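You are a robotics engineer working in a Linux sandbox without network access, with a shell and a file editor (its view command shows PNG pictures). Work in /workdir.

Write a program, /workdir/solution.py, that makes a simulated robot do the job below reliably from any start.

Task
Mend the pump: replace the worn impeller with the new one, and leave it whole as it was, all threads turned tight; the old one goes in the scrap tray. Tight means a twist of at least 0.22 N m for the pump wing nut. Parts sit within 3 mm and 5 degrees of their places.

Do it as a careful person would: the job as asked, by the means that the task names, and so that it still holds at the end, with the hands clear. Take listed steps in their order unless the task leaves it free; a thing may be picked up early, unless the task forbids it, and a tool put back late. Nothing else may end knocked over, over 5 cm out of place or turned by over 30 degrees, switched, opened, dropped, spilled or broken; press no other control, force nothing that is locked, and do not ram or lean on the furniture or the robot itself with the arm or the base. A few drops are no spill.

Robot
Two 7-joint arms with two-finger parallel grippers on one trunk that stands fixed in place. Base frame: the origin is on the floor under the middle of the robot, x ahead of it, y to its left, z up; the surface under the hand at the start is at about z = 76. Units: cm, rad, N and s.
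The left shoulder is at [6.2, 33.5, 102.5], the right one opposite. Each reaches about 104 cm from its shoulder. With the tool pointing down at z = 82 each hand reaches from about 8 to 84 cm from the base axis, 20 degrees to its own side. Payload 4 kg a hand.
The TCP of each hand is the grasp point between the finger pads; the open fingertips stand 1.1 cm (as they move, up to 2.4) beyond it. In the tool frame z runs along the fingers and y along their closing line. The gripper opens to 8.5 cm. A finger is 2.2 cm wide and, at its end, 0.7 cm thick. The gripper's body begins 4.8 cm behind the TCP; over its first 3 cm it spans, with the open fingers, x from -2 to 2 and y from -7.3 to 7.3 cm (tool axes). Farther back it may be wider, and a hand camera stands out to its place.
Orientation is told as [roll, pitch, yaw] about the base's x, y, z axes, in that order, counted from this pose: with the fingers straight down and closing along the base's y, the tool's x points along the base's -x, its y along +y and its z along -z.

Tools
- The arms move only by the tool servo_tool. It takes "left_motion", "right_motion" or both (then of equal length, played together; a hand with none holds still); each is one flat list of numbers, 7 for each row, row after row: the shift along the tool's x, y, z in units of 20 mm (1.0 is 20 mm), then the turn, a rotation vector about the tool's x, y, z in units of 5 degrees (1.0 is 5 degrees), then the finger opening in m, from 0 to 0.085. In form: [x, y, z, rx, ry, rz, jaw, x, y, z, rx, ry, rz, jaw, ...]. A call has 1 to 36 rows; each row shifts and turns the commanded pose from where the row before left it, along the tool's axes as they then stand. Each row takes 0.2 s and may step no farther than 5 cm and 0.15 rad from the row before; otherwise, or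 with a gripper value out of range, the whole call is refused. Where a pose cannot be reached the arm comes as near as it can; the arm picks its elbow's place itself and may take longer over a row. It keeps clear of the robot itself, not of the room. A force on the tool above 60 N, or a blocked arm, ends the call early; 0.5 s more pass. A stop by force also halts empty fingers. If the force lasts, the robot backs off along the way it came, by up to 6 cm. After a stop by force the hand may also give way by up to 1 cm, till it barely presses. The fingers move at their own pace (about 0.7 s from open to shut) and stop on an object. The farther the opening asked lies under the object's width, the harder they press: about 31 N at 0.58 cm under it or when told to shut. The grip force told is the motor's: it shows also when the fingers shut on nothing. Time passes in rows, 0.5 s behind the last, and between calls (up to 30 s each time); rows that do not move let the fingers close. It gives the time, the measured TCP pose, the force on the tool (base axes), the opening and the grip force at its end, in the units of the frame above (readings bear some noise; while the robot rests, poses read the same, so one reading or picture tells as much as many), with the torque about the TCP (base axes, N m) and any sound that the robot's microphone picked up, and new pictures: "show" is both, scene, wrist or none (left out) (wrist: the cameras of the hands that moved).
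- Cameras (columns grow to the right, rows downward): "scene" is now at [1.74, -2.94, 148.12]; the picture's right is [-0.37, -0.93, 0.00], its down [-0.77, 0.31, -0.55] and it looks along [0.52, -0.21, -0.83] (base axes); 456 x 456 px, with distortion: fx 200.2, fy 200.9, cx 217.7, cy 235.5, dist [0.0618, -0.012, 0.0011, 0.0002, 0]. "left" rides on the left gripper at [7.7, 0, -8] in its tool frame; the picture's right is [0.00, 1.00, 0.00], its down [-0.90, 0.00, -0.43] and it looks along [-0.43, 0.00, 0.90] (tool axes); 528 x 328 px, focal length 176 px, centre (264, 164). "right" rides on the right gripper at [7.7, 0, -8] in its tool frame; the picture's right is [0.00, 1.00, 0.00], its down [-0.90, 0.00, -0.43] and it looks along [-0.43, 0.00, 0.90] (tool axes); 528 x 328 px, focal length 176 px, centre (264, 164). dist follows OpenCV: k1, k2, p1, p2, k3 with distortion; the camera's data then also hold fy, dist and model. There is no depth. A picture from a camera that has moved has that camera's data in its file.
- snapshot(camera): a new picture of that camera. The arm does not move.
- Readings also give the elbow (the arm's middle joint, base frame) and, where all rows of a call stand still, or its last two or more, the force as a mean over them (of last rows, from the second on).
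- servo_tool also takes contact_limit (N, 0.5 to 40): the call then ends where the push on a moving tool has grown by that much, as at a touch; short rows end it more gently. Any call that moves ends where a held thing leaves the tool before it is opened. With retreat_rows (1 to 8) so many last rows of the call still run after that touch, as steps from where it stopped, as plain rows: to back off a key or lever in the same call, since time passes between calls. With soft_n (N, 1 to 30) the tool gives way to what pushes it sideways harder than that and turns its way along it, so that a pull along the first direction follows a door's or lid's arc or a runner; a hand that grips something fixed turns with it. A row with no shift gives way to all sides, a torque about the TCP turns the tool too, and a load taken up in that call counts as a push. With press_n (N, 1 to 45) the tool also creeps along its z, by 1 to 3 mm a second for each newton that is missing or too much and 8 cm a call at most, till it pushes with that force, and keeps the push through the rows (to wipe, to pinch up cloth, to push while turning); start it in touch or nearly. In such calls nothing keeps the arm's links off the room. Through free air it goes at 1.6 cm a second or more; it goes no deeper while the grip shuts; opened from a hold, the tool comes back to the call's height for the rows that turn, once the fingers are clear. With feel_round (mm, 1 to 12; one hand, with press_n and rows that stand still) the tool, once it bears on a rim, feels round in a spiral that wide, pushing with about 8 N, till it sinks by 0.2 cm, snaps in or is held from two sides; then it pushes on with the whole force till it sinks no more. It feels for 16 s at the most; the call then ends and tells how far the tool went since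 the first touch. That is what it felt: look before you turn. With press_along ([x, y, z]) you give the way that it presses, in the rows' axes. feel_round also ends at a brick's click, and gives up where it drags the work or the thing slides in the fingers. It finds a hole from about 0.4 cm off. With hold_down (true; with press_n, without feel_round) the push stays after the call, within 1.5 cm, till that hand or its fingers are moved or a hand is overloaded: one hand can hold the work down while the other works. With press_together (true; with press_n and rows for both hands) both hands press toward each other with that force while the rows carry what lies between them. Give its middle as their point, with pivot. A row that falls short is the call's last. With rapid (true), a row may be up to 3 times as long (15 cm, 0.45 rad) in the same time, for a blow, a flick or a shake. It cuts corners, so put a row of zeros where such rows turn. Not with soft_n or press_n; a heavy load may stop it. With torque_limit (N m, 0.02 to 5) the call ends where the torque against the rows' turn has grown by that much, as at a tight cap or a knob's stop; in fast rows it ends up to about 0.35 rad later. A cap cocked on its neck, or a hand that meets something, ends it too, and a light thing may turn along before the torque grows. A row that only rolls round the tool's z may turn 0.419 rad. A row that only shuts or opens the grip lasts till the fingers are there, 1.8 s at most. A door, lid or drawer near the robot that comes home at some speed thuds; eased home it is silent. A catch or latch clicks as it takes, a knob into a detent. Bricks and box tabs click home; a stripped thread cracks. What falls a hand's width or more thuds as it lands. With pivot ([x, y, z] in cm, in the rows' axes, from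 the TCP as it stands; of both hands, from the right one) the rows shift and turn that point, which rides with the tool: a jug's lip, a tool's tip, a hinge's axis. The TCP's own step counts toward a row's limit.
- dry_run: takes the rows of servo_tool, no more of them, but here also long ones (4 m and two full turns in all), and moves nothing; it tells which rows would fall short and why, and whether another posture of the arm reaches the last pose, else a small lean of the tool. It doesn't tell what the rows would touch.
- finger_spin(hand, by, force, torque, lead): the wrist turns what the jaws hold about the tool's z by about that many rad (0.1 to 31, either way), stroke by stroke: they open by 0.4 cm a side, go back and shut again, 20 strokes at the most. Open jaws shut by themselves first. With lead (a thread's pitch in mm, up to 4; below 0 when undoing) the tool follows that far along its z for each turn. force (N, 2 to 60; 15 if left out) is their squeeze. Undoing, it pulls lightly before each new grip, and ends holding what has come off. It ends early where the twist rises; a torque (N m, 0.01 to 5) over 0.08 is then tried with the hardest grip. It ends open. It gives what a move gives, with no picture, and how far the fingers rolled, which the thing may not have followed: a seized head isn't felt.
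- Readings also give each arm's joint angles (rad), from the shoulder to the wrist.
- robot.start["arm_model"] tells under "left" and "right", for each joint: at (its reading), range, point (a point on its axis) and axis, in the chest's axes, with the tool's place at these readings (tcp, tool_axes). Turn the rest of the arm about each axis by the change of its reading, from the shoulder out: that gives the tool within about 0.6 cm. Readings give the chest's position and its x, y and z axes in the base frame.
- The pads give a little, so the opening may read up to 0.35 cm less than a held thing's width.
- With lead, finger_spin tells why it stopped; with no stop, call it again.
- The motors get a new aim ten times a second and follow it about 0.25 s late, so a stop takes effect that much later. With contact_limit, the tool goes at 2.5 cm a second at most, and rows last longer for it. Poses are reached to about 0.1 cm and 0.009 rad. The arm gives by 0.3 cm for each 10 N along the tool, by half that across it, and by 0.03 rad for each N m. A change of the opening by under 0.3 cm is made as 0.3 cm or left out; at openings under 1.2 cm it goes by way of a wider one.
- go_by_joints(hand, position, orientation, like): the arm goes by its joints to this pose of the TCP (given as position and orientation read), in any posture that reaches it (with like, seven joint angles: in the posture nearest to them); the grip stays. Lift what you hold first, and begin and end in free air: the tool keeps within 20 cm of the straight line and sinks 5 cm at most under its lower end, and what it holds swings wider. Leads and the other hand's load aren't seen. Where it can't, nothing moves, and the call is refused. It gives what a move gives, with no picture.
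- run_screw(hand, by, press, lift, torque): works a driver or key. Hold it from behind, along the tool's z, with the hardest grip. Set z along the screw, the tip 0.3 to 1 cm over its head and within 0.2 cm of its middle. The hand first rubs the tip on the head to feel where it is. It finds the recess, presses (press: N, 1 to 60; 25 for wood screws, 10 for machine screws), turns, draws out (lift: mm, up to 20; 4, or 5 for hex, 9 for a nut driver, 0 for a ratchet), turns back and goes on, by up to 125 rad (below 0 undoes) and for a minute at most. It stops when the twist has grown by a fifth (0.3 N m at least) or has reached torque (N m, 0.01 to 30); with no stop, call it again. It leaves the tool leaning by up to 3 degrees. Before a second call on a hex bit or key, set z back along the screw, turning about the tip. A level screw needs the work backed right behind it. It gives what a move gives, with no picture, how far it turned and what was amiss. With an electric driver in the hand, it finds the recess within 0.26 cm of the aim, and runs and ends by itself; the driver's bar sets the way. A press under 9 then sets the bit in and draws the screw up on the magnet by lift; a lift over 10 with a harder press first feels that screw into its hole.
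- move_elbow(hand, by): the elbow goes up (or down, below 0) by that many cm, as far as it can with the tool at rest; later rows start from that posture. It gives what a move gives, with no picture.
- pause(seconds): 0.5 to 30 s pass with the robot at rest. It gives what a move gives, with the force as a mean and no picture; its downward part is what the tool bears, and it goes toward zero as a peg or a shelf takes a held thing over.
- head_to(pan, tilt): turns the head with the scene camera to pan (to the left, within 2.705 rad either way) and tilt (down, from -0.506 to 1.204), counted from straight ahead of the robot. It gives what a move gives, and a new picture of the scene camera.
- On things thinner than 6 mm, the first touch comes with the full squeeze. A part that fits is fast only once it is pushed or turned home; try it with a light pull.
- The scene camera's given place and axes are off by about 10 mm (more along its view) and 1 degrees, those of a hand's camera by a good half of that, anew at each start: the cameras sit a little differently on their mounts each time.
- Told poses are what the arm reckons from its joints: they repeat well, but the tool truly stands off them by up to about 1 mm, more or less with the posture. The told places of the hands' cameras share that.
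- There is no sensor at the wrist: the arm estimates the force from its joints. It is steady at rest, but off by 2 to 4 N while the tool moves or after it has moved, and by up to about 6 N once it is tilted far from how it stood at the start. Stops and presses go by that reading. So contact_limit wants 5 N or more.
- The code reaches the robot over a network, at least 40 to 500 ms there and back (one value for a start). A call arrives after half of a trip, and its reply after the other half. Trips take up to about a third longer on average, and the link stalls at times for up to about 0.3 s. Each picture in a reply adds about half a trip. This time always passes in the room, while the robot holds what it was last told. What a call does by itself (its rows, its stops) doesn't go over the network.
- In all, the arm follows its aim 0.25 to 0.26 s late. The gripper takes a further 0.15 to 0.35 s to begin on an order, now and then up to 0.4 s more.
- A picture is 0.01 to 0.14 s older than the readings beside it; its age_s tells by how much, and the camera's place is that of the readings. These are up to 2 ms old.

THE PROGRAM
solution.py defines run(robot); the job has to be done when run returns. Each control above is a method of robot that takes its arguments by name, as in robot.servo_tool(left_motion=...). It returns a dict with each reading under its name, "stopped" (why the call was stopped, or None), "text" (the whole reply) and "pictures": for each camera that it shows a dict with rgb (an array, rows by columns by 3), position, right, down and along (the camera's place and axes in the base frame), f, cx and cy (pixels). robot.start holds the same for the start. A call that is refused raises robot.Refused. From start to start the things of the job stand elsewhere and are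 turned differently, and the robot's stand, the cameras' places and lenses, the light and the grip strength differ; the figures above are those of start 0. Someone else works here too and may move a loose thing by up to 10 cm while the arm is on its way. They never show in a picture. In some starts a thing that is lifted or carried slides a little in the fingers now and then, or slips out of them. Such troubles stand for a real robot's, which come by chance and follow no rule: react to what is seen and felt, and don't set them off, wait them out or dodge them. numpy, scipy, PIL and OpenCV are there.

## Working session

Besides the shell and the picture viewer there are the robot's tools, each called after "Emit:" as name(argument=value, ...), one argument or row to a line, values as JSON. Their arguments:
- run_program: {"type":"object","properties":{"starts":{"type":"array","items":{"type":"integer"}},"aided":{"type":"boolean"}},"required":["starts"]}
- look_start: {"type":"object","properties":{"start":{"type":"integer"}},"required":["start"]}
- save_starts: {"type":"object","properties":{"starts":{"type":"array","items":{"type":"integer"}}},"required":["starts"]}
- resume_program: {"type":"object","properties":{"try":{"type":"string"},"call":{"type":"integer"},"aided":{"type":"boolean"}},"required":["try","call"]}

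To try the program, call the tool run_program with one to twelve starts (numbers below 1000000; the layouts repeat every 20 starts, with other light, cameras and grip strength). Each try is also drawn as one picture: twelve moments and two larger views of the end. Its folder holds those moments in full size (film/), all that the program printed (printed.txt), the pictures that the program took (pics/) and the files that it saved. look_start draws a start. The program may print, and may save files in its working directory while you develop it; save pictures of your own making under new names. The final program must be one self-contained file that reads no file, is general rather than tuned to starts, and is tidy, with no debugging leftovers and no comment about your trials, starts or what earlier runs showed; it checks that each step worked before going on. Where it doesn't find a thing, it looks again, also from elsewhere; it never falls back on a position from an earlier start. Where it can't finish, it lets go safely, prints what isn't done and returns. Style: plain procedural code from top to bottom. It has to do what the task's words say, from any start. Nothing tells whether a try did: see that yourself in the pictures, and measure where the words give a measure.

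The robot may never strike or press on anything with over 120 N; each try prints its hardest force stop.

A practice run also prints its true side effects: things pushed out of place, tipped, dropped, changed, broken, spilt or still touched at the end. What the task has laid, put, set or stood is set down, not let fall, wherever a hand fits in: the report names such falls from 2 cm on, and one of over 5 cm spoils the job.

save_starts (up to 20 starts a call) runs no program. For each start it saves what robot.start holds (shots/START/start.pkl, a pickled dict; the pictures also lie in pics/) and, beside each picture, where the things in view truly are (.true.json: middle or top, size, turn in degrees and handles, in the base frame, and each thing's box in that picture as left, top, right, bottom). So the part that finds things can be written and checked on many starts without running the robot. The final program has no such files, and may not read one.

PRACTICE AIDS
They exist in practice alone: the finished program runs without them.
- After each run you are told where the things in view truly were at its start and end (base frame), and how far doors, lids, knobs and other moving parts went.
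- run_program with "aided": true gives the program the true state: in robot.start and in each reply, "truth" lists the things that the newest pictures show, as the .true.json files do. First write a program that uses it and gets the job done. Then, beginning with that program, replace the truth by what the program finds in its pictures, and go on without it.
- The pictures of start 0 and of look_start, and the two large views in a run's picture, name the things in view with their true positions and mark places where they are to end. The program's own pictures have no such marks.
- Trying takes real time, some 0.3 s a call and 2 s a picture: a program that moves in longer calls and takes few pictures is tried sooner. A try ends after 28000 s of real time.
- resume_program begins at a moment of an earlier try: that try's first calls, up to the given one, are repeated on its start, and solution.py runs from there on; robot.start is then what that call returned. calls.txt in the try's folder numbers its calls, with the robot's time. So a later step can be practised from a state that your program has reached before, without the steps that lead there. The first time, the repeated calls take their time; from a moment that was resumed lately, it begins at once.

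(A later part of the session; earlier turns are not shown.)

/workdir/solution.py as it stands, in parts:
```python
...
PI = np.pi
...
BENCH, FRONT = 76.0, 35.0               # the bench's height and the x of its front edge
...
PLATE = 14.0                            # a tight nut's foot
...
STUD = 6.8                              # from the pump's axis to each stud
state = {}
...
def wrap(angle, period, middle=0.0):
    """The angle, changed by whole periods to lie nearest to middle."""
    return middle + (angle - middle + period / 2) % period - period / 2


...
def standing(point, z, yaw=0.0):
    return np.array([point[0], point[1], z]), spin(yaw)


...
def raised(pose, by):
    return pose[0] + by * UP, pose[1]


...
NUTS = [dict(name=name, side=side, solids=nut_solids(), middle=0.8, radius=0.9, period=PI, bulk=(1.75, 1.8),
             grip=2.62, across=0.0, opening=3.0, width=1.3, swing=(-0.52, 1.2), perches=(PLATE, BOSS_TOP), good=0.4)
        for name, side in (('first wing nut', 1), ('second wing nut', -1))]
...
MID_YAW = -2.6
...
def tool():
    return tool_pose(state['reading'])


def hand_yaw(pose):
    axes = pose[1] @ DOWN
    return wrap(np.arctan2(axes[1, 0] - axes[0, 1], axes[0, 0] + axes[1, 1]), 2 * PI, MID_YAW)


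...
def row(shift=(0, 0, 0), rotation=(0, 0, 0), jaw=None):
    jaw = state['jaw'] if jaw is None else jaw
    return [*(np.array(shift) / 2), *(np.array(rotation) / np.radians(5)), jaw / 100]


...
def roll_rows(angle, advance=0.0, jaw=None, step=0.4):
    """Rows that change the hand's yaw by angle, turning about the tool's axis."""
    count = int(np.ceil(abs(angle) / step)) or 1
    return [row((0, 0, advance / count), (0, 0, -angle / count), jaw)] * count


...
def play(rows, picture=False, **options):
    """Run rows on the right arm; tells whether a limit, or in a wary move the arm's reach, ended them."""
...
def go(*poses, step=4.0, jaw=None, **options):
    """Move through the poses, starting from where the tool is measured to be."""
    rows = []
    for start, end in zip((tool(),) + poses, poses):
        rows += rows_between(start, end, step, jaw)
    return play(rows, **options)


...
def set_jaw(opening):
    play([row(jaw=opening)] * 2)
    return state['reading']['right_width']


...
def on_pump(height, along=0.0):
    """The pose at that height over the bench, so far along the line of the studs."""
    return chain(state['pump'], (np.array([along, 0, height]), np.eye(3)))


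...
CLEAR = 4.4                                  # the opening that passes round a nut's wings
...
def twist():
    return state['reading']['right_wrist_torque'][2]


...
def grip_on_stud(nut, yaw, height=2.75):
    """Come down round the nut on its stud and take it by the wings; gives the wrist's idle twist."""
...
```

Emit:
run_program(
  starts=[20,21,22,23,24,25,26,27,28,29],
  aided=false,
)

```text
start 20: the program ran to its end; ended at 1024 s after 477 calls; force stops 0; side effects: none; picture: runs/035_start20/film.png
truly, at the start (base frame, cm): new impeller middle [39.8, -21.4, 77.4], turned -78.0 degrees; strainer cover middle [53.0, -17.5, 90.8], turned -90.0 degrees; pump wing nut middle [53.0, -10.7, 90.9], turned -90.0 degrees; pump wing nut middle [53.0, -24.3, 90.9], turned -90.0 degrees; scrap tray top [49.2, -40.5, 76.4], turned 88.0 degrees; spare sump pump middle [54.3, -17.5, 83.4], turned -90.0 degrees; plant label middle [74.2, 9.0, 122.8], turned -92.0 degrees; labels drawer middle [75.6, 9.2, 123.9], slid to 0.0 (shut 0.0, open 11.2); scrap tray middle [49.2, -40.5, 77.1], turned 88.0 degrees
truly, at the end (base frame, cm): new impeller middle [53.0, -17.5, 88.7], turned -30.0 degrees; strainer cover middle [52.9, -17.4, 90.8], turned -89.0 degrees; pump wing nut middle [52.9, -10.7, 90.9], turned -66.0 degrees; pump wing nut middle [53.0, -24.3, 90.9], turned -63.0 degrees; worn impeller middle [48.8, -40.2, 77.8], turned -121.0 degrees; scrap tray top [49.2, -40.5, 76.4], turned 88.0 degrees; spare sump pump middle [54.2, -17.5, 83.4], turned -89.0 degrees; scrap tray middle [49.2, -40.5, 77.1], turned 88.0 degrees; can press ram middle [78.8, -25.0, 121.1], slid to -0.0 (shut 0.0, open 13.0); seed tin middle [73.3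, 31.5, 123.4], turned -91.0 degrees; pump leaflet middle [73.9, 1.8, 89.3], turned -91.0 degrees; marigold drawer middle [75.6, 30.2, 123.9], slid to 0.0 (shut 0.0, open 11.2); oily rag middle [58.0, 43.9, 76.7], its own corners [[45.7, 55.1, 76.5], [45.9, 34.3, 76.3], [69.6, 32.0, 76.3], [70.2, 55.7, 76.5]], 85% lying open; seed tin middle [73.3, 21.0, 123.4], turned -87.0 degrees; seed tin middle [73.3, 21.0, 129.6], turned -88.0 degrees; sunflower drawer middle [75.6, 19.7, 123.9], slid to 0.0 (shut 0.0, open 11.2)
truly, parts that move: labels drawer slides from 0 (shut) to 112 (open) mm: 0 at the start, 0 to 0 on the way, 0 at the end; can press ram slides from 0 (shut) to 130 (open) mm: -0 at the start, -0 to -0 on the way, -0 at the end; boot dryer timer dial turns from 0 (shut) to 120 (open) degrees: 0 at the start, 0 to 0 on the way, 0 at the end; marigold drawer slides from 0 (shut) to 112 (open) mm: 0 at the start, 0 to 0 on the way, 0 at the end; sunflower drawer slides from 0 (shut) to 112 (open) mm: 0 at the start, 0 to 0 on the way, 0 at the end
Once more, put in new impeller: the fingers do not get round the new impeller.
The first wing nut bore a twist of 0.55 N m.
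The second wing nut bore a twist of 0.49 N m.
The pump is mended.

start 21: the program ran to its end; ended at 1058 s after 456 calls; force stops 0; side effects: none; picture: runs/035_start21/film.png
truly, at the start (base frame, cm): new impeller middle [43.1, -39.8, 77.4], turned -123.0 degrees; strainer cover middle [53.0, -17.5, 90.8], turned -90.0 degrees; pump wing nut middle [53.0, -10.7, 90.9], turned -90.0 degrees; pump wing nut middle [53.0, -24.3, 90.9], turned -90.0 degrees; scrap tray top [56.0, -36.6, 76.4], turned -82.0 degrees; plant label middle [74.2, 12.0, 122.8], turned -87.0 degrees; labels drawer middle [75.6, 9.2, 123.9], slid to 0.0 (shut 0.0, open 11.2); seed tin middle [73.3, 10.5, 129.6], turned -90.0 degrees; zinnia drawer middle [75.6, 9.2, 130.1], slid to 0.0 (shut 0.0, open 11.2); sunflower drawer middle [75.6, 19.7, 123.9], slid to 0.0 (shut 0.0, open 11.2); pump leaflet middle [73.6, 6.5, 89.3], turned -91.0 degrees; dill drawer middle [75.6, 9.2, 136.3], slid to -0.0 (shut 0.0, open 11.2); spare sump pump middle [54.3, -17.5, 83.4], turned -90.0 degrees; scrap tray middle [56.0, -36.6, 77.1], turned -82.0 degrees; can press ram middle [78.8, -25.0, 121.1], slid to -0.0 (shut 0.0, open 13.0)
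truly, at the end (base frame, cm): new impeller middle [52.9, -17.6, 88.7], turned -151.0 degrees; strainer cover middle [52.9, -17.6, 90.8], turned -91.0 degrees; pump wing nut middle [53.0, -10.8, 90.9], turned -69.0 degrees; pump wing nut middle [52.9, -24.4, 90.9], turned -59.0 degrees; worn impeller middle [56.0, -36.6, 77.8], turned -121.0 degrees; scrap tray top [56.0, -36.6, 76.4], turned -82.0 degrees; spare sump pump middle [54.3, -17.6, 83.4], turned -91.0 degrees; scrap tray middle [56.0, -36.6, 77.1], turned -82.0 degrees; can press ram middle [78.8, -25.0, 121.1], slid to -0.0 (shut 0.0, open 13.0); oily rag middle [58.0, 43.9, 76.7], its own corners [[45.7, 55.1, 76.5], [45.9, 34.3, 76.3], [69.6, 32.0, 76.3], [70.2, 55.7, 76.5]], 85% lying open; pump leaflet middle [73.6, 6.5, 89.3], turned -91.0 degrees; sunflower drawer middle [75.6, 19.7, 123.9], slid to 0.0 (shut 0.0, open 11.2)
truly, parts that move: labels drawer slides from 0 (shut) to 112 (open) mm: 0 at the start, 0 to 0 on the way, 0 at the end; zinnia drawer slides from 0 (shut) to 112 (open) mm: 0 at the start, 0 to 0 on the way, 0 at the end; sunflower drawer slides from 0 (shut) to 112 (open) mm: 0 at the start, 0 to 0 on the way, 0 at the end; dill drawer slides from 0 (shut) to 112 (open) mm: -0 at the start, -0 to -0 on the way, -0 at the end; can press ram slides from 0 (shut) to 130 (open) mm: -0 at the start, -0 to -0 on the way, -0 at the end; boot dryer timer dial turns from 0 (shut) to 120 (open) degrees: 0 at the start, 0 to 0 on the way, 0 at the end
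The first wing nut bore a twist of 0.55 N m.
The second wing nut bore a twist of 0.51 N m.
The pump is mended.

start 22: the program ran to its end; ended at 1178 s after 458 calls; force stops 0; side effects: none; picture: runs/035_start22/film.png
truly, at the start (base frame, cm): new impeller middle [38.8, -35.6, 77.4], turned 56.0 degrees; strainer cover middle [53.0, -27.5, 90.8], turned -90.0 degrees; pump wing nut middle [53.0, -20.7, 90.9], turned -90.0 degrees; pump wing nut middle [53.0, -34.3, 90.9], turned -90.0 degrees; scrap tray top [54.2, -48.6, 76.4], turned -93.0 degrees; spare sump pump middle [54.3, -27.5, 83.4], turned -90.0 degrees; labels drawer middle [75.6, -0.7, 123.9], slid to 0.0 (shut 0.0, open 11.2); pump leaflet middle [73.8, -4.8, 89.3], turned -91.0 degrees; scrap tray middle [54.2, -48.6, 77.1], turned -93.0 degrees; seed tin middle [73.3, 0.6, 135.8], turned -87.0 degrees; aster drawer middle [75.6, 9.8, 130.1], slid to -0.0 (shut 0.0, open 11.2); can press ram middle [78.8, -35.0, 121.1], slid to -0.0 (shut 0.0, open 13.0); dill drawer middle [75.6, -0.7, 136.3], slid to -0.0 (shut 0.0, open 11.2); seed tin middle [73.3, 21.6, 123.4], turned -91.0 degrees; seed tin middle [73.3, 11.1, 135.8], turned -91.0 degrees; marigold drawer middle [75.6, 20.3, 123.9], slid to 0.0 (shut 0.0, open 11.2)
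truly, at the end (base frame, cm): new impeller middle [53.1, -27.5, 88.7], turned 30.0 degrees; strainer cover middle [53.0, -27.5, 90.8], turned -90.0 degrees; pump wing nut middle [53.1, -20.7, 90.9], turned -64.0 degrees; pump wing nut middle [53.0, -34.3, 90.9], turned -69.0 degrees; worn impeller middle [54.2, -48.5, 77.8], turned -122.0 degrees; scrap tray top [54.2, -48.6, 76.4], turned -93.0 degrees; spare sump pump middle [54.4, -27.5, 83.4], turned -90.0 degrees; scrap tray middle [54.2, -48.6, 77.1], turned -93.0 degrees; can press ram middle [78.8, -35.0, 121.1], slid to -0.0 (shut 0.0, open 13.0); poppy drawer middle [75.6, 30.8, 123.9], slid to -0.0 (shut 0.0, open 11.2); oily rag middle [58.0, 33.9, 76.7], its own corners [[45.7, 45.1, 76.5], [45.9, 24.3, 76.3], [69.6, 22.0, 76.3], [70.2, 45.7, 76.5]], 85% lying open; seed tin middle [73.3, 21.6, 123.4], turned -91.0 degrees; pump leaflet middle [73.8, -4.8, 89.3], turned -91.0 degrees; seed tin middle [73.3, 21.6, 129.6], turned -92.0 degrees; marigold drawer middle [75.6, 20.3, 123.9], slid to 0.0 (shut 0.0, open 11.2); plant label middle [74.2, -1.0, 122.8], turned -92.0 degrees
truly, parts that move: labels drawer slides from 0 (shut) to 112 (open) mm: 0 at the start, 0 to 0 on the way, 0 at the end; aster drawer slides from 0 (shut) to 112 (open) mm: -0 at the start, -0 to -0 on the way, -0 at the end; can press ram slides from 0 (shut) to 130 (open) mm: -0 at the start, -0 to -0 on the way, -0 at the end; dill drawer slides from 0 (shut) to 112 (open) mm: -0 at the start, -0 to -0 on the way, -0 at the end; marigold drawer slides from 0 (shut) to 112 (open) mm: 0 at the start, 0 to 0 on the way, 0 at the end; poppy drawer slides from 0 (shut) to 112 (open) mm: -0 at the start, -0 to -0 on the way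, -0 at the end; boot dryer timer dial turns from 0 (shut) to 120 (open) degrees: 0 at the start, 0 to 0 on the way, 0 at the end
The first wing nut bore a twist of 0.46 N m.
The second wing nut bore a twist of 0.53 N m.
The pump is mended.

start 23: the program ran to its end; ended at 999 s after 462 calls; force stops 0; side effects: none; picture: runs/035_start23/film.png
truly, at the start (base frame, cm): new impeller middle [47.1, -42.7, 77.4], turned 2.0 degrees; strainer cover middle [53.0, -17.5, 90.8], turned -90.0 degrees; pump wing nut middle [53.0, -10.7, 90.9], turned -90.0 degrees; pump wing nut middle [53.0, -24.3, 90.9], turned -90.0 degrees; scrap tray top [62.8, -36.2, 76.4], turned -66.0 degrees; labels drawer middle [75.6, 9.2, 123.9], slid to 0.0 (shut 0.0, open 11.2); spare sump pump middle [54.3, -17.5, 83.4], turned -90.0 degrees; pump leaflet middle [74.1, 5.0, 89.3], turned -91.0 degrees; sunflower drawer middle [75.6, 19.7, 123.9], slid to 0.0 (shut 0.0, open 11.2); seed tin middle [73.3, 10.5, 135.8], turned -87.0 degrees; can press ram middle [78.8, -25.0, 121.1], slid to -0.0 (shut 0.0, open 13.0); seed tin middle [73.3, 21.0, 129.6], turned -88.0 degrees; dill drawer middle [75.6, 9.2, 136.3], slid to -0.0 (shut 0.0, open 11.2); aster drawer middle [75.6, 19.7, 130.1], slid to -0.0 (shut 0.0, open 11.2); scrap tray middle [62.8, -36.2, 77.1], turned -66.0 degrees; seed tin middle [73.3, 21.0, 135.8], turned -91.0 degrees
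truly, at the end (base frame, cm): new impeller middle [53.0, -17.5, 88.7], turned -30.0 degrees; strainer cover middle [53.1, -17.4, 90.8], turned -90.0 degrees; pump wing nut middle [53.0, -10.7, 90.9], turned -85.0 degrees; pump wing nut middle [53.0, -24.3, 90.9], turned -69.0 degrees; worn impeller middle [62.9, -36.4, 77.8], turned -122.0 degrees; scrap tray top [62.8, -36.2, 76.4], turned -66.0 degrees; spare sump pump middle [54.3, -17.5, 83.4], turned -90.0 degrees; scrap tray middle [62.8, -36.2, 77.1], turned -66.0 degrees; can press ram middle [78.8, -25.0, 121.1], slid to -0.0 (shut 0.0, open 13.0); seed tin middle [73.3, 31.5, 123.4], turned -91.0 degrees; marigold drawer middle [75.6, 30.2, 123.9], slid to 0.0 (shut 0.0, open 11.2); oily rag middle [58.0, 43.9, 76.7], its own corners [[45.7, 55.1, 76.5], [45.9, 34.3, 76.3], [69.6, 32.0, 76.3], [70.2, 55.7, 76.5]], 85% lying open; seed tin middle [73.3, 21.0, 123.4], turned -87.0 degrees; pump leaflet middle [74.1, 5.0, 89.3], turned -91.0 degrees; seed tin middle [73.3, 21.0, 129.6], turned -88.0 degrees; sunflower drawer middle [75.6, 19.7, 123.9], slid to 0.0 (shut 0.0, open 11.2)
truly, parts that move: labels drawer slides from 0 (shut) to 112 (open) mm: 0 at the start, 0 to 0 on the way, 0 at the end; sunflower drawer slides from 0 (shut) to 112 (open) mm: 0 at the start, 0 to 0 on the way, 0 at the end; can press ram slides from 0 (shut) to 130 (open) mm: -0 at the start, -0 to -0 on the way, -0 at the end; dill drawer slides from 0 (shut) to 112 (open) mm: -0 at the start, -0 to -0 on the way, -0 at the end; aster drawer slides from 0 (shut) to 112 (open) mm: -0 at the start, -0 to -0 on the way, -0 at the end; marigold drawer slides from 0 (shut) to 112 (open) mm: 0 at the start, 0 to 0 on the way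, 0 at the end; boot dryer timer dial turns from 0 (shut) to 120 (open) degrees: 0 at the start, 0 to 0 on the way, 0 at the end
The first wing nut bore a twist of 0.55 N m.
The second wing nut bore a twist of 0.60 N m.
The pump is mended.

start 24: the program ran to its end; ended at 1157 s after 474 calls; force stops 0; side effects: none; picture: runs/035_start24/film.png
truly, at the start (base frame, cm): new impeller middle [54.4, -42.6, 77.4], turned 158.0 degrees; strainer cover middle [53.0, -17.5, 90.8], turned -90.0 degrees; pump wing nut middle [53.0, -10.7, 90.9], turned -90.0 degrees; pump wing nut middle [53.0, -24.3, 90.9], turned -90.0 degrees; scrap tray top [66.3, -33.9, 76.4], turned -88.0 degrees; spare sump pump middle [54.3, -17.5, 83.4], turned -90.0 degrees; pump leaflet middle [73.6, 6.5, 89.3], turned -90.0 degrees; zinnia drawer middle [75.6, 9.2, 130.1], slid to 0.0 (shut 0.0, open 11.2); can press ram middle [78.8, -25.0, 121.1], slid to -0.0 (shut 0.0, open 13.0); seed tin middle [73.3, 21.0, 123.4], turned -87.0 degrees; sunflower drawer middle [75.6, 19.7, 123.9], slid to 0.0 (shut 0.0, open 11.2); aster drawer middle [75.6, 19.7, 130.1], slid to -0.0 (shut 0.0, open 11.2); scrap tray middle [66.3, -33.9, 77.1], turned -88.0 degrees
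truly, at the end (base frame, cm): new impeller middle [53.0, -17.6, 88.7], turned 149.0 degrees; strainer cover middle [52.9, -17.6, 90.8], turned -91.0 degrees; pump wing nut middle [53.0, -10.8, 90.9], turned -59.0 degrees; pump wing nut middle [52.9, -24.4, 90.9], turned -86.0 degrees; worn impeller middle [65.7, -33.7, 77.8], turned -121.0 degrees; scrap tray top [66.3, -33.9, 76.4], turned -88.0 degrees; spare sump pump middle [54.3, -17.6, 83.4], turned -91.0 degrees; scrap tray middle [66.3, -33.9, 77.1], turned -88.0 degrees; can press ram middle [78.8, -25.0, 121.1], slid to -0.0 (shut 0.0, open 13.0); oily rag middle [58.0, 43.9, 76.7], its own corners [[45.7, 55.1, 76.5], [45.9, 34.3, 76.3], [69.6, 32.0, 76.3], [70.2, 55.7, 76.5]], 85% lying open; seed tin middle [73.3, 21.0, 123.4], turned -87.0 degrees; pump leaflet middle [73.6, 6.5, 89.3], turned -90.0 degrees; sunflower drawer middle [75.6, 19.7, 123.9], slid to 0.0 (shut 0.0, open 11.2)
truly, parts that move: zinnia drawer slides from 0 (shut) to 112 (open) mm: 0 at the start, 0 to 0 on the way, 0 at the end; can press ram slides from 0 (shut) to 130 (open) mm: -0 at the start, -0 to -0 on the way, -0 at the end; sunflower drawer slides from 0 (shut) to 112 (open) mm: 0 at the start, 0 to 0 on the way, 0 at the end; aster drawer slides from 0 (shut) to 112 (open) mm: -0 at the start, -0 to -0 on the way, -0 at the end; boot dryer timer dial turns from 0 (shut) to 120 (open) degrees: 0 at the start, 0 to 0 on the way, 0 at the end
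The first wing nut bore a twist of 0.77 N m.
The second wing nut bore a twist of 0.51 N m.
The pump is mended.

start 25: the program ran to its end; ended at 1017 s after 448 calls; force stops 0; side effects: none; picture: runs/035_start25/film.png
truly, at the start (base frame, cm): new impeller middle [45.1, -37.5, 77.4], turned -118.0 degrees; strainer cover middle [53.0, -17.5, 90.8], turned -90.0 degrees; pump wing nut middle [53.0, -10.7, 90.9], turned -90.0 degrees; pump wing nut middle [53.0, -24.3, 90.9], turned -90.0 degrees; scrap tray top [71.9, -33.4, 76.4], turned -54.0 degrees; plant label middle [74.2, 9.0, 122.8], turned -92.0 degrees; plant label middle [74.2, 12.0, 122.8], turned -87.0 degrees; labels drawer middle [75.6, 9.2, 123.9], slid to 0.0 (shut 0.0, open 11.2); seed tin middle [73.3, 10.5, 129.6], turned -90.0 degrees; zinnia drawer middle [75.6, 9.2, 130.1], slid to 0.0 (shut 0.0, open 11.2); spare sump pump middle [54.3, -17.5, 83.4], turned -90.0 degrees; sunflower drawer middle [75.6, 19.7, 123.9], slid to 0.0 (shut 0.0, open 11.2); can press ram middle [78.8, -25.0, 121.1], slid to -0.0 (shut 0.0, open 13.0); pump leaflet middle [73.7, 1.8, 89.3], turned -89.0 degrees
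truly, at the end (base frame, cm): new impeller middle [53.0, -17.5, 88.7], turned -91.0 degrees; strainer cover middle [53.0, -17.5, 90.8], turned -90.0 degrees; pump wing nut middle [53.1, -10.7, 90.9], turned -48.0 degrees; pump wing nut middle [52.9, -24.3, 90.9], turned -87.0 degrees; worn impeller middle [71.2, -33.5, 77.8], turned 60.0 degrees; scrap tray top [71.9, -33.4, 76.4], turned -54.0 degrees; spare sump pump middle [54.3, -17.5, 83.4], turned -91.0 degrees; can press ram middle [78.8, -25.0, 121.1], slid to -0.0 (shut 0.0, open 13.0); scrap tray middle [71.9, -33.4, 77.1], turned -54.0 degrees; seed tin middle [73.3, 31.5, 123.4], turned -91.0 degrees; pump leaflet middle [73.7, 1.8, 89.3], turned -89.0 degrees; marigold drawer middle [75.6, 30.2, 123.9], slid to 0.0 (shut 0.0, open 11.2); oily rag middle [58.0, 43.9, 76.7], its own corners [[45.7, 55.1, 76.5], [45.9, 34.3, 76.3], [69.6, 32.0, 76.3], [70.2, 55.7, 76.5]], 85% lying open; seed tin middle [73.3, 21.0, 123.4], turned -87.0 degrees; seed tin middle [73.3, 21.0, 129.6], turned -88.0 degrees; sunflower drawer middle [75.6, 19.7, 123.9], slid to 0.0 (shut 0.0, open 11.2)
truly, parts that move: labels drawer slides from 0 (shut) to 112 (open) mm: 0 at the start, 0 to 0 on the way, 0 at the end; zinnia drawer slides from 0 (shut) to 112 (open) mm: 0 at the start, 0 to 0 on the way, 0 at the end; sunflower drawer slides from 0 (shut) to 112 (open) mm: 0 at the start, 0 to 0 on the way, 0 at the end; can press ram slides from 0 (shut) to 130 (open) mm: -0 at the start, -0 to -0 on the way, -0 at the end; boot dryer timer dial turns from 0 (shut) to 120 (open) degrees: 0 at the start, 0 to 0 on the way, 0 at the end; marigold drawer slides from 0 (shut) to 112 (open) mm: 0 at the start, 0 to 0 on the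 way, 0 at the end
The first wing nut bore a twist of 0.60 N m.
The second wing nut bore a twist of 0.38 N m.
The pump is mended.

start 26: the program ran to its end; ended at 1032 s after 466 calls; force stops 0; side effects: none; picture: runs/035_start26/film.png
truly, at the start (base frame, cm): new impeller middle [49.6, -42.3, 77.4], turned -62.0 degrees; strainer cover middle [53.0, -22.5, 90.8], turned -90.0 degrees; pump wing nut middle [53.0, -15.7, 90.9], turned -90.0 degrees; pump wing nut middle [53.0, -29.3, 90.9], turned -90.0 degrees; worn impeller middle [53.0, -22.5, 88.7], turned -90.0 degrees; scrap tray top [68.0, -41.2, 76.4], turned -94.0 degrees; labels drawer middle [75.6, 4.2, 123.9], slid to 0.0 (shut 0.0, open 11.2); pump leaflet middle [73.6, 1.5, 89.3], turned -90.0 degrees; spare sump pump middle [54.3, -22.5, 83.4], turned -90.0 degrees; sunflower drawer middle [75.6, 14.7, 123.9], slid to 0.0 (shut 0.0, open 11.2); seed tin middle [73.3, 5.5, 135.8], turned -87.0 degrees; seed tin middle [73.3, 16.0, 129.6], turned -88.0 degrees; aster drawer middle [75.6, 14.7, 130.1], slid to -0.0 (shut 0.0, open 11.2); dill drawer middle [75.6, 4.2, 136.3], slid to -0.0 (shut 0.0, open 11.2); can press ram middle [78.8, -30.0, 121.1], slid to -0.0 (shut 0.0, open 13.0); seed tin middle [73.3, 26.5, 123.4], turned -91.0 degrees
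truly, at the end (base frame, cm): new impeller middle [53.0, -22.4, 88.7], turned -90.0 degrees; strainer cover middle [53.0, -22.4, 90.8], turned -90.0 degrees; pump wing nut middle [53.0, -15.7, 90.9], turned -75.0 degrees; pump wing nut middle [53.0, -29.3, 90.9], turned -80.0 degrees; worn impeller middle [67.2, -41.1, 77.8], turned 58.0 degrees; scrap tray top [68.0, -41.2, 76.4], turned -94.0 degrees; spare sump pump middle [54.3, -22.5, 83.4], turned -90.0 degrees; can press ram middle [78.8, -30.0, 121.1], slid to -0.0 (shut 0.0, open 13.0); scrap tray middle [68.0, -41.2, 77.1], turned -94.0 degrees; seed tin middle [73.3, 37.0, 123.4], turned -92.0 degrees; seed tin middle [73.3, 26.5, 123.4], turned -91.0 degrees; seed tin middle [73.3, 37.0, 129.6], turned -92.0 degrees; poppy drawer middle [75.6, 35.7, 123.9], slid to -0.0 (shut 0.0, open 11.2); oily rag middle [58.0, 38.9, 76.7], its own corners [[45.7, 50.1, 76.5], [45.9, 29.3, 76.3], [69.6, 27.0, 76.3], [70.2, 50.7, 76.5]], 85% lying open; seed tin middle [73.3, 26.5, 129.6], turned -92.0 degrees; chard drawer middle [75.6, 35.7, 130.1], slid to 0.0 (shut 0.0, open 11.2)
truly, parts that move: labels drawer slides from 0 (shut) to 112 (open) mm: 0 at the start, 0 to 0 on the way, 0 at the end; sunflower drawer slides from 0 (shut) to 112 (open) mm: 0 at the start, 0 to 0 on the way, 0 at the end; aster drawer slides from 0 (shut) to 112 (open) mm: -0 at the start, -0 to -0 on the way, -0 at the end; dill drawer slides from 0 (shut) to 112 (open) mm: -0 at the start, -0 to -0 on the way, -0 at the end; can press ram slides from 0 (shut) to 130 (open) mm: -0 at the start, -0 to -0 on the way, -0 at the end; poppy drawer slides from 0 (shut) to 112 (open) mm: -0 at the start, -0 to -0 on the way, -0 at the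 end; chard drawer slides from 0 (shut) to 112 (open) mm: 0 at the start, 0 to 0 on the way, 0 at the end; marigold drawer slides from 0 (shut) to 112 (open) mm: 0 at the start, 0 to 0 on the way, 0 at the end
The first wing nut bore a twist of 0.58 N m.
The second wing nut bore a twist of 0.60 N m.
The pump is mended.

start 27: the program ran to its end; ended at 1219 s after 534 calls; force stops 0; side effects: none; picture: runs/035_start27/film.png
truly, at the start (base frame, cm): new impeller middle [47.0, -2.9, 77.4], turned 24.0 degrees; strainer cover middle [53.0, -17.5, 90.8], turned -90.0 degrees; pump wing nut middle [53.0, -10.7, 90.9], turned -90.0 degrees; pump wing nut middle [53.0, -24.3, 90.9], turned -90.0 degrees; scrap tray top [55.0, -39.2, 76.4], turned -115.0 degrees; labels drawer middle [75.6, 9.2, 123.9], slid to 0.0 (shut 0.0, open 11.2); seed tin middle [73.3, 21.0, 123.4], turned -87.0 degrees; sunflower drawer middle [75.6, 19.7, 123.9], slid to 0.0 (shut 0.0, open 11.2); zinnia drawer middle [75.6, 9.2, 130.1], slid to 0.0 (shut 0.0, open 11.2); seed tin middle [73.3, 21.0, 129.6], turned -88.0 degrees; aster drawer middle [75.6, 19.7, 130.1], slid to -0.0 (shut 0.0, open 11.2); spare sump pump middle [54.3, -17.5, 83.4], turned -90.0 degrees; pump leaflet middle [73.7, 5.2, 89.3], turned -88.0 degrees; scrap tray middle [55.0, -39.2, 77.1], turned -115.0 degrees; seed tin middle [73.3, 31.5, 123.4], turned -91.0 degrees; marigold drawer middle [75.6, 30.2, 123.9], slid to 0.0 (shut 0.0, open 11.2)
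truly, at the end (base frame, cm): new impeller middle [53.0, -17.5, 88.7], turned 29.0 degrees; strainer cover middle [52.9, -17.5, 90.8], turned -90.0 degrees; pump wing nut middle [52.9, -10.6, 90.9], turned -70.0 degrees; pump wing nut middle [53.0, -24.2, 90.9], turned -58.0 degrees; worn impeller middle [55.3, -39.4, 77.8], turned -121.0 degrees; scrap tray top [55.0, -39.2, 76.4], turned -115.0 degrees; spare sump pump middle [54.2, -17.4, 83.4], turned -90.0 degrees; scrap tray middle [55.0, -39.2, 77.1], turned -115.0 degrees; can press ram middle [78.8, -25.0, 121.1], slid to -0.0 (shut 0.0, open 13.0); seed tin middle [73.3, 42.0, 123.4], turned -92.0 degrees; seed tin middle [73.3, 31.5, 123.4], turned -91.0 degrees; poppy drawer middle [75.6, 40.7, 123.9], slid to -0.0 (shut 0.0, open 11.2); seed tin middle [73.3, 42.0, 129.6], turned -92.0 degrees; seed tin middle [73.3, 31.5, 129.6], turned -92.0 degrees; marigold drawer middle [75.6, 30.2, 123.9], slid to 0.0 (shut 0.0, open 11.2); oily rag middle [58.0, 43.9, 76.7], its own corners [[45.7, 55.1, 76.5], [45.9, 34.3, 76.3], [69.6, 32.0, 76.3], [70.2, 55.7, 76.5]], 85% lying open
truly, parts that move: labels drawer slides from 0 (shut) to 112 (open) mm: 0 at the start, 0 to 0 on the way, 0 at the end; sunflower drawer slides from 0 (shut) to 112 (open) mm: 0 at the start, 0 to 0 on the way, 0 at the end; zinnia drawer slides from 0 (shut) to 112 (open) mm: 0 at the start, 0 to 0 on the way, 0 at the end; aster drawer slides from 0 (shut) to 112 (open) mm: -0 at the start, -0 to -0 on the way, -0 at the end; marigold drawer slides from 0 (shut) to 112 (open) mm: 0 at the start, 0 to 0 on the way, 0 at the end; poppy drawer slides from 0 (shut) to 112 (open) mm: -0 at the start, -0 to -0 on the way, -0 at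 the end; can press ram slides from 0 (shut) to 130 (open) mm: -0 at the start, -0 to -0 on the way, -0 at the end; onion drawer slides from 0 (shut) to 112 (open) mm: -0 at the start, -0 to -0 on the way, -0 at the end
Once more, take off nut (second wing nut): stopped in row 16 (right hand): the held thing left the tool.
The first wing nut bore a twist of 0.58 N m.
Once more, put on nut (second wing nut): stopped in row 8 (right hand): the held thing left the tool.
Once more, put on nut (second wing nut): the fingers do not get round the second wing nut.
The second wing nut bore a twist of 0.50 N m.
The pump is mended.

start 28: the program ran to its end; ended at 1055 s after 489 calls; force stops 0; side effects: none; picture: runs/035_start28/film.png
truly, at the start (base frame, cm): new impeller middle [41.8, -35.7, 77.4], turned 36.0 degrees; strainer cover middle [53.0, -17.5, 90.8], turned -90.0 degrees; pump wing nut middle [53.0, -10.7, 90.9], turned -90.0 degrees; pump wing nut middle [53.0, -24.3, 90.9], turned -90.0 degrees; scrap tray top [67.9, -35.0, 76.4], turned -97.0 degrees; plant label middle [74.2, 12.0, 122.8], turned -87.0 degrees; labels drawer middle [75.6, 9.2, 123.9], slid to 0.0 (shut 0.0, open 11.2); seed tin middle [73.3, 10.6, 129.6], turned -90.0 degrees; pump leaflet middle [73.6, 6.5, 89.3], turned -90.0 degrees; seed tin middle [73.3, 21.1, 123.4], turned -87.0 degrees; sunflower drawer middle [75.6, 19.7, 123.9], slid to 0.0 (shut 0.0, open 11.2); zinnia drawer middle [75.6, 9.2, 130.1], slid to 0.0 (shut 0.0, open 11.2); spare sump pump middle [54.3, -17.5, 83.4], turned -90.0 degrees; dill drawer middle [75.6, 9.2, 136.3], slid to -0.0 (shut 0.0, open 11.2); can press ram middle [78.8, -25.0, 121.1], slid to -0.0 (shut 0.0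, open 13.0)
truly, at the end (base frame, cm): new impeller middle [53.0, -17.5, 88.7], turned -30.0 degrees; strainer cover middle [53.1, -17.5, 90.8], turned -90.0 degrees; pump wing nut middle [53.0, -10.7, 90.9], turned -69.0 degrees; pump wing nut middle [53.0, -24.3, 90.9], turned -64.0 degrees; worn impeller middle [67.4, -34.9, 77.8], turned 58.0 degrees; scrap tray top [67.9, -35.0, 76.4], turned -97.0 degrees; spare sump pump middle [54.3, -17.5, 83.4], turned -90.0 degrees; can press ram middle [78.8, -25.0, 121.1], slid to -0.0 (shut 0.0, open 13.0); scrap tray middle [67.9, -35.0, 77.1], turned -97.0 degrees; oily rag middle [58.0, 43.9, 76.7], its own corners [[45.7, 55.1, 76.5], [45.9, 34.3, 76.3], [69.6, 32.0, 76.3], [70.2, 55.7, 76.5]], 85% lying open; seed tin middle [73.3, 21.1, 123.4], turned -87.0 degrees; pump leaflet middle [73.6, 6.5, 89.3], turned -90.0 degrees; seed tin middle [73.3, 21.1, 129.6], turned -88.0 degrees; sunflower drawer middle [75.6, 19.7, 123.9], slid to 0.0 (shut 0.0, open 11.2); plant label middle [74.2, 9.0, 122.8], turned -92.0 degrees
truly, parts that move: labels drawer slides from 0 (shut) to 112 (open) mm: 0 at the start, 0 to 0 on the way, 0 at the end; sunflower drawer slides from 0 (shut) to 112 (open) mm: 0 at the start, 0 to 0 on the way, 0 at the end; zinnia drawer slides from 0 (shut) to 112 (open) mm: 0 at the start, 0 to 0 on the way, 0 at the end; dill drawer slides from 0 (shut) to 112 (open) mm: -0 at the start, -0 to -0 on the way, -0 at the end; can press ram slides from 0 (shut) to 130 (open) mm: -0 at the start, -0 to -0 on the way, -0 at the end; boot dryer timer dial turns from 0 (shut) to 120 (open) degrees: 0 at the start, 0 to 0 on the way, 0 at the end
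The first wing nut bore a twist of 0.49 N m.
The second wing nut bore a twist of 0.49 N m.
The pump is mended.

start 29: the program ran to its end; ended at 1031 s after 466 calls; force stops 0; side effects: none; picture: runs/035_start29/film.png
truly, at the start (base frame, cm): new impeller middle [37.6, -20.8, 77.4], turned 116.0 degrees; strainer cover middle [53.0, -17.5, 90.8], turned -90.0 degrees; pump wing nut middle [53.0, -10.7, 90.9], turned -90.0 degrees; pump wing nut middle [53.0, -24.3, 90.9], turned -90.0 degrees; scrap tray top [52.8, -38.9, 76.4], turned -115.0 degrees; spare sump pump middle [54.3, -17.5, 83.4], turned -90.0 degrees; labels drawer middle [75.6, 9.2, 123.9], slid to 0.0 (shut 0.0, open 11.2); pump leaflet middle [74.0, 5.8, 89.3], turned -90.0 degrees; can press ram middle [78.8, -25.0, 121.1], slid to -0.0 (shut 0.0, open 13.0); seed tin middle [73.3, 10.5, 135.8], turned -87.0 degrees; seed tin middle [73.3, 21.0, 129.6], turned -88.0 degrees; dill drawer middle [75.6, 9.2, 136.3], slid to -0.0 (shut 0.0, open 11.2); scrap tray middle [52.8, -38.9, 77.1], turned -115.0 degrees; aster drawer middle [75.6, 19.7, 130.1], slid to -0.0 (shut 0.0, open 11.2); basil drawer middle [75.6, 19.7, 136.3], slid to -0.0 (shut 0.0, open 11.2)
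truly, at the end (base frame, cm): new impeller middle [53.0, -17.5, 88.7], turned 30.0 degrees; strainer cover middle [53.0, -17.5, 90.8], turned -90.0 degrees; pump wing nut middle [53.0, -10.7, 90.9], turned -78.0 degrees; pump wing nut middle [53.0, -24.3, 90.9], turned -74.0 degrees; worn impeller middle [52.4, -38.4, 77.8], turned -122.0 degrees; scrap tray top [52.8, -38.9, 76.4], turned -115.0 degrees; spare sump pump middle [54.3, -17.5, 83.4], turned -90.0 degrees; scrap tray middle [52.8, -38.9, 77.1], turned -115.0 degrees; can press ram middle [78.8, -25.0, 121.1], slid to -0.0 (shut 0.0, open 13.0); oily rag middle [58.0, 43.9, 76.7], its own corners [[45.7, 55.1, 76.5], [45.9, 34.3, 76.3], [69.6, 32.0, 76.3], [70.2, 55.7, 76.5]], 85% lying open; seed tin middle [73.3, 21.0, 123.4], turned -87.0 degrees; pump leaflet middle [74.0, 5.8, 89.3], turned -90.0 degrees; seed tin middle [73.3, 21.0, 129.6], turned -88.0 degrees; sunflower drawer middle [75.6, 19.7, 123.9], slid to 0.0 (shut 0.0, open 11.2); plant label middle [74.2, 9.0, 122.8], turned -92.0 degrees
truly, parts that move: labels drawer slides from 0 (shut) to 112 (open) mm: 0 at the start, 0 to 0 on the way, 0 at the end; can press ram slides from 0 (shut) to 130 (open) mm: -0 at the start, -0 to -0 on the way, -0 at the end; dill drawer slides from 0 (shut) to 112 (open) mm: -0 at the start, -0 to -0 on the way, -0 at the end; aster drawer slides from 0 (shut) to 112 (open) mm: -0 at the start, -0 to -0 on the way, -0 at the end; basil drawer slides from 0 (shut) to 112 (open) mm: -0 at the start, -0 to -0 on the way, -0 at the end; boot dryer timer dial turns from 0 (shut) to 120 (open) degrees: 0 at the start, 0 to 0 on the way, 0 at the end; sunflower drawer slides from 0 (shut) to 112 (open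) mm: 0 at the start, 0 to 0 on the way, 0 at the end
The first wing nut bore a twist of 0.73 N m.
The second wing nut bore a twist of 0.75 N m.
The pump is mended.
```

View /workdir/runs/035_start27/film.png

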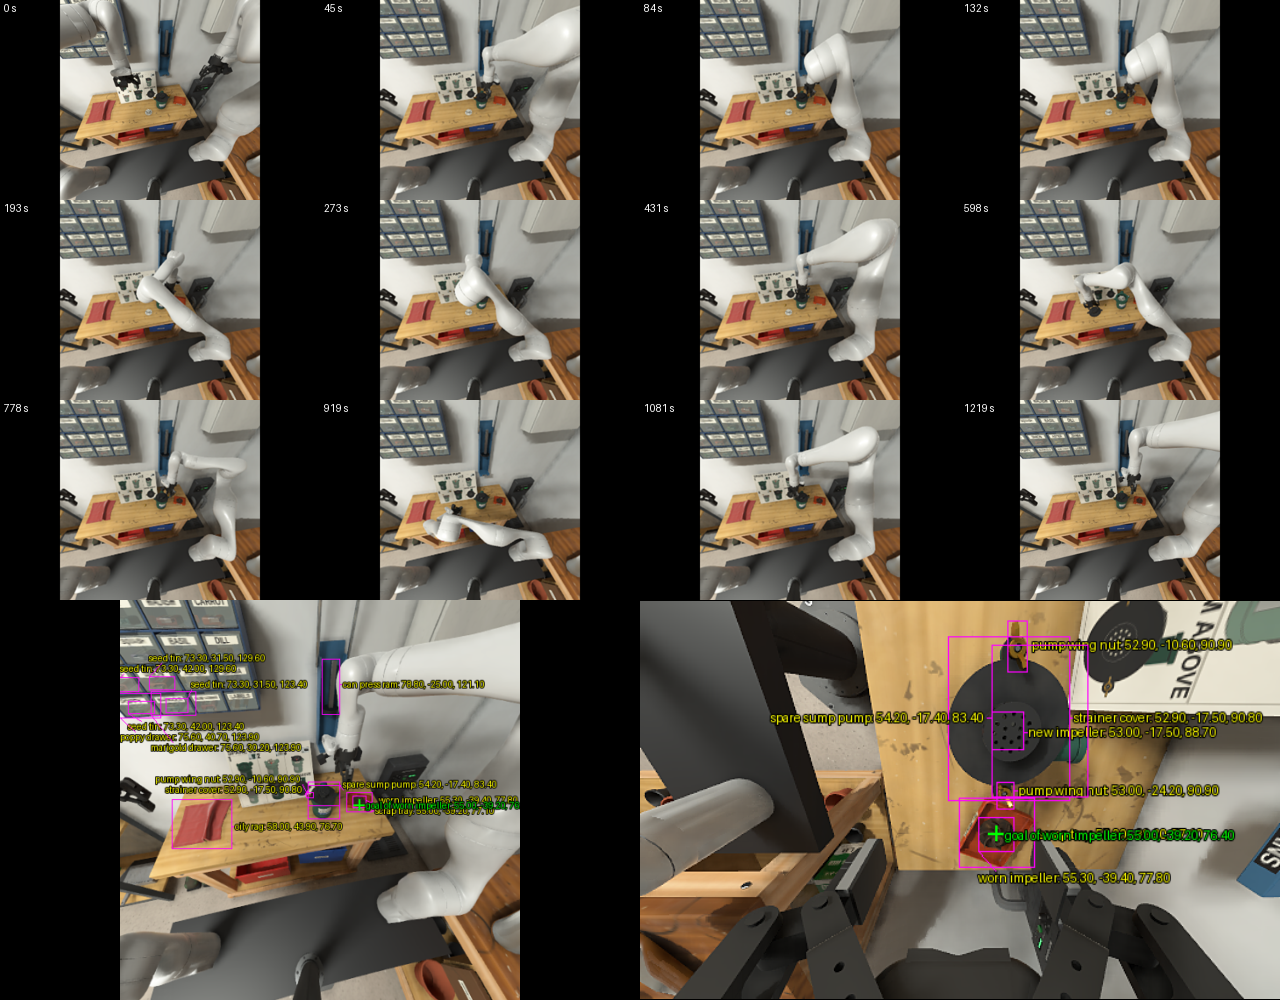

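```bash
cd /workdir; ls runs/035_start27 runs/035_start27/film; head -5 runs/035_start27/calls.txt | cut -c1-250; grep -il "crack\|thud" runs/035_*/*.txt
```

```text
runs/035_start27:
calls.txt
film
film.png
pics
printed.txt
solution.py

runs/035_start27/film:
00_0s.png
01_45s.png
02_84s.png
03_132s.png
04_193s.png
05_273s.png
06_431s.png
07_598s.png
08_778s.png
09_919s.png
10_1081s.png
11_1219s.png
1 3.8 s servo_tool
2 15.5 s go_by_joints
3 16.8 s servo_tool
4 17.6 s servo_tool
5 20.0 s servo_tool
```

```bash
cd /workdir; cp solution.py dev/final_v5.py
cat > dev/x7.py <<'E'


def run(robot):
    state.update(robot=robot, reading=robot.start, jaw=8.5, held=None, tried=[], at={}, calibrated=True, mount=np.zeros(6),
                 pump=standing((53.0, -17.5), BENCH, -PI / 2), strokes={nut['name']: 0 for nut in NUTS})
    for nut, wings in ((NUTS[0], np.radians(-87)), (NUTS[1], np.radians(-48))):
        print(nut['name'], on_pump(PLATE, nut['side'] * STUD)[0])
        idle = grip_on_stud(nut, wrap(wings, PI, MID_YAW))
        y0 = hand_yaw(tool()); out = []
        for k in range(14):
            play(roll_rows(-0.025) + [row()] * 3)
            out.append(f"{np.degrees(y0 - hand_yaw(tool())):.1f}deg:{twist() - idle:.2f}")
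            if twist() - idle > 0.72: break
        print(' '.join(out))
        set_jaw(CLEAR); go(raised(tool(), 6))
E
cat dev/final_v5.py dev/x7.py > solution.py; tail -2 runs/035_start25/calls.txt
```

```text
447 1015.5 s go_by_joints
448 1017.1 s servo_tool
```

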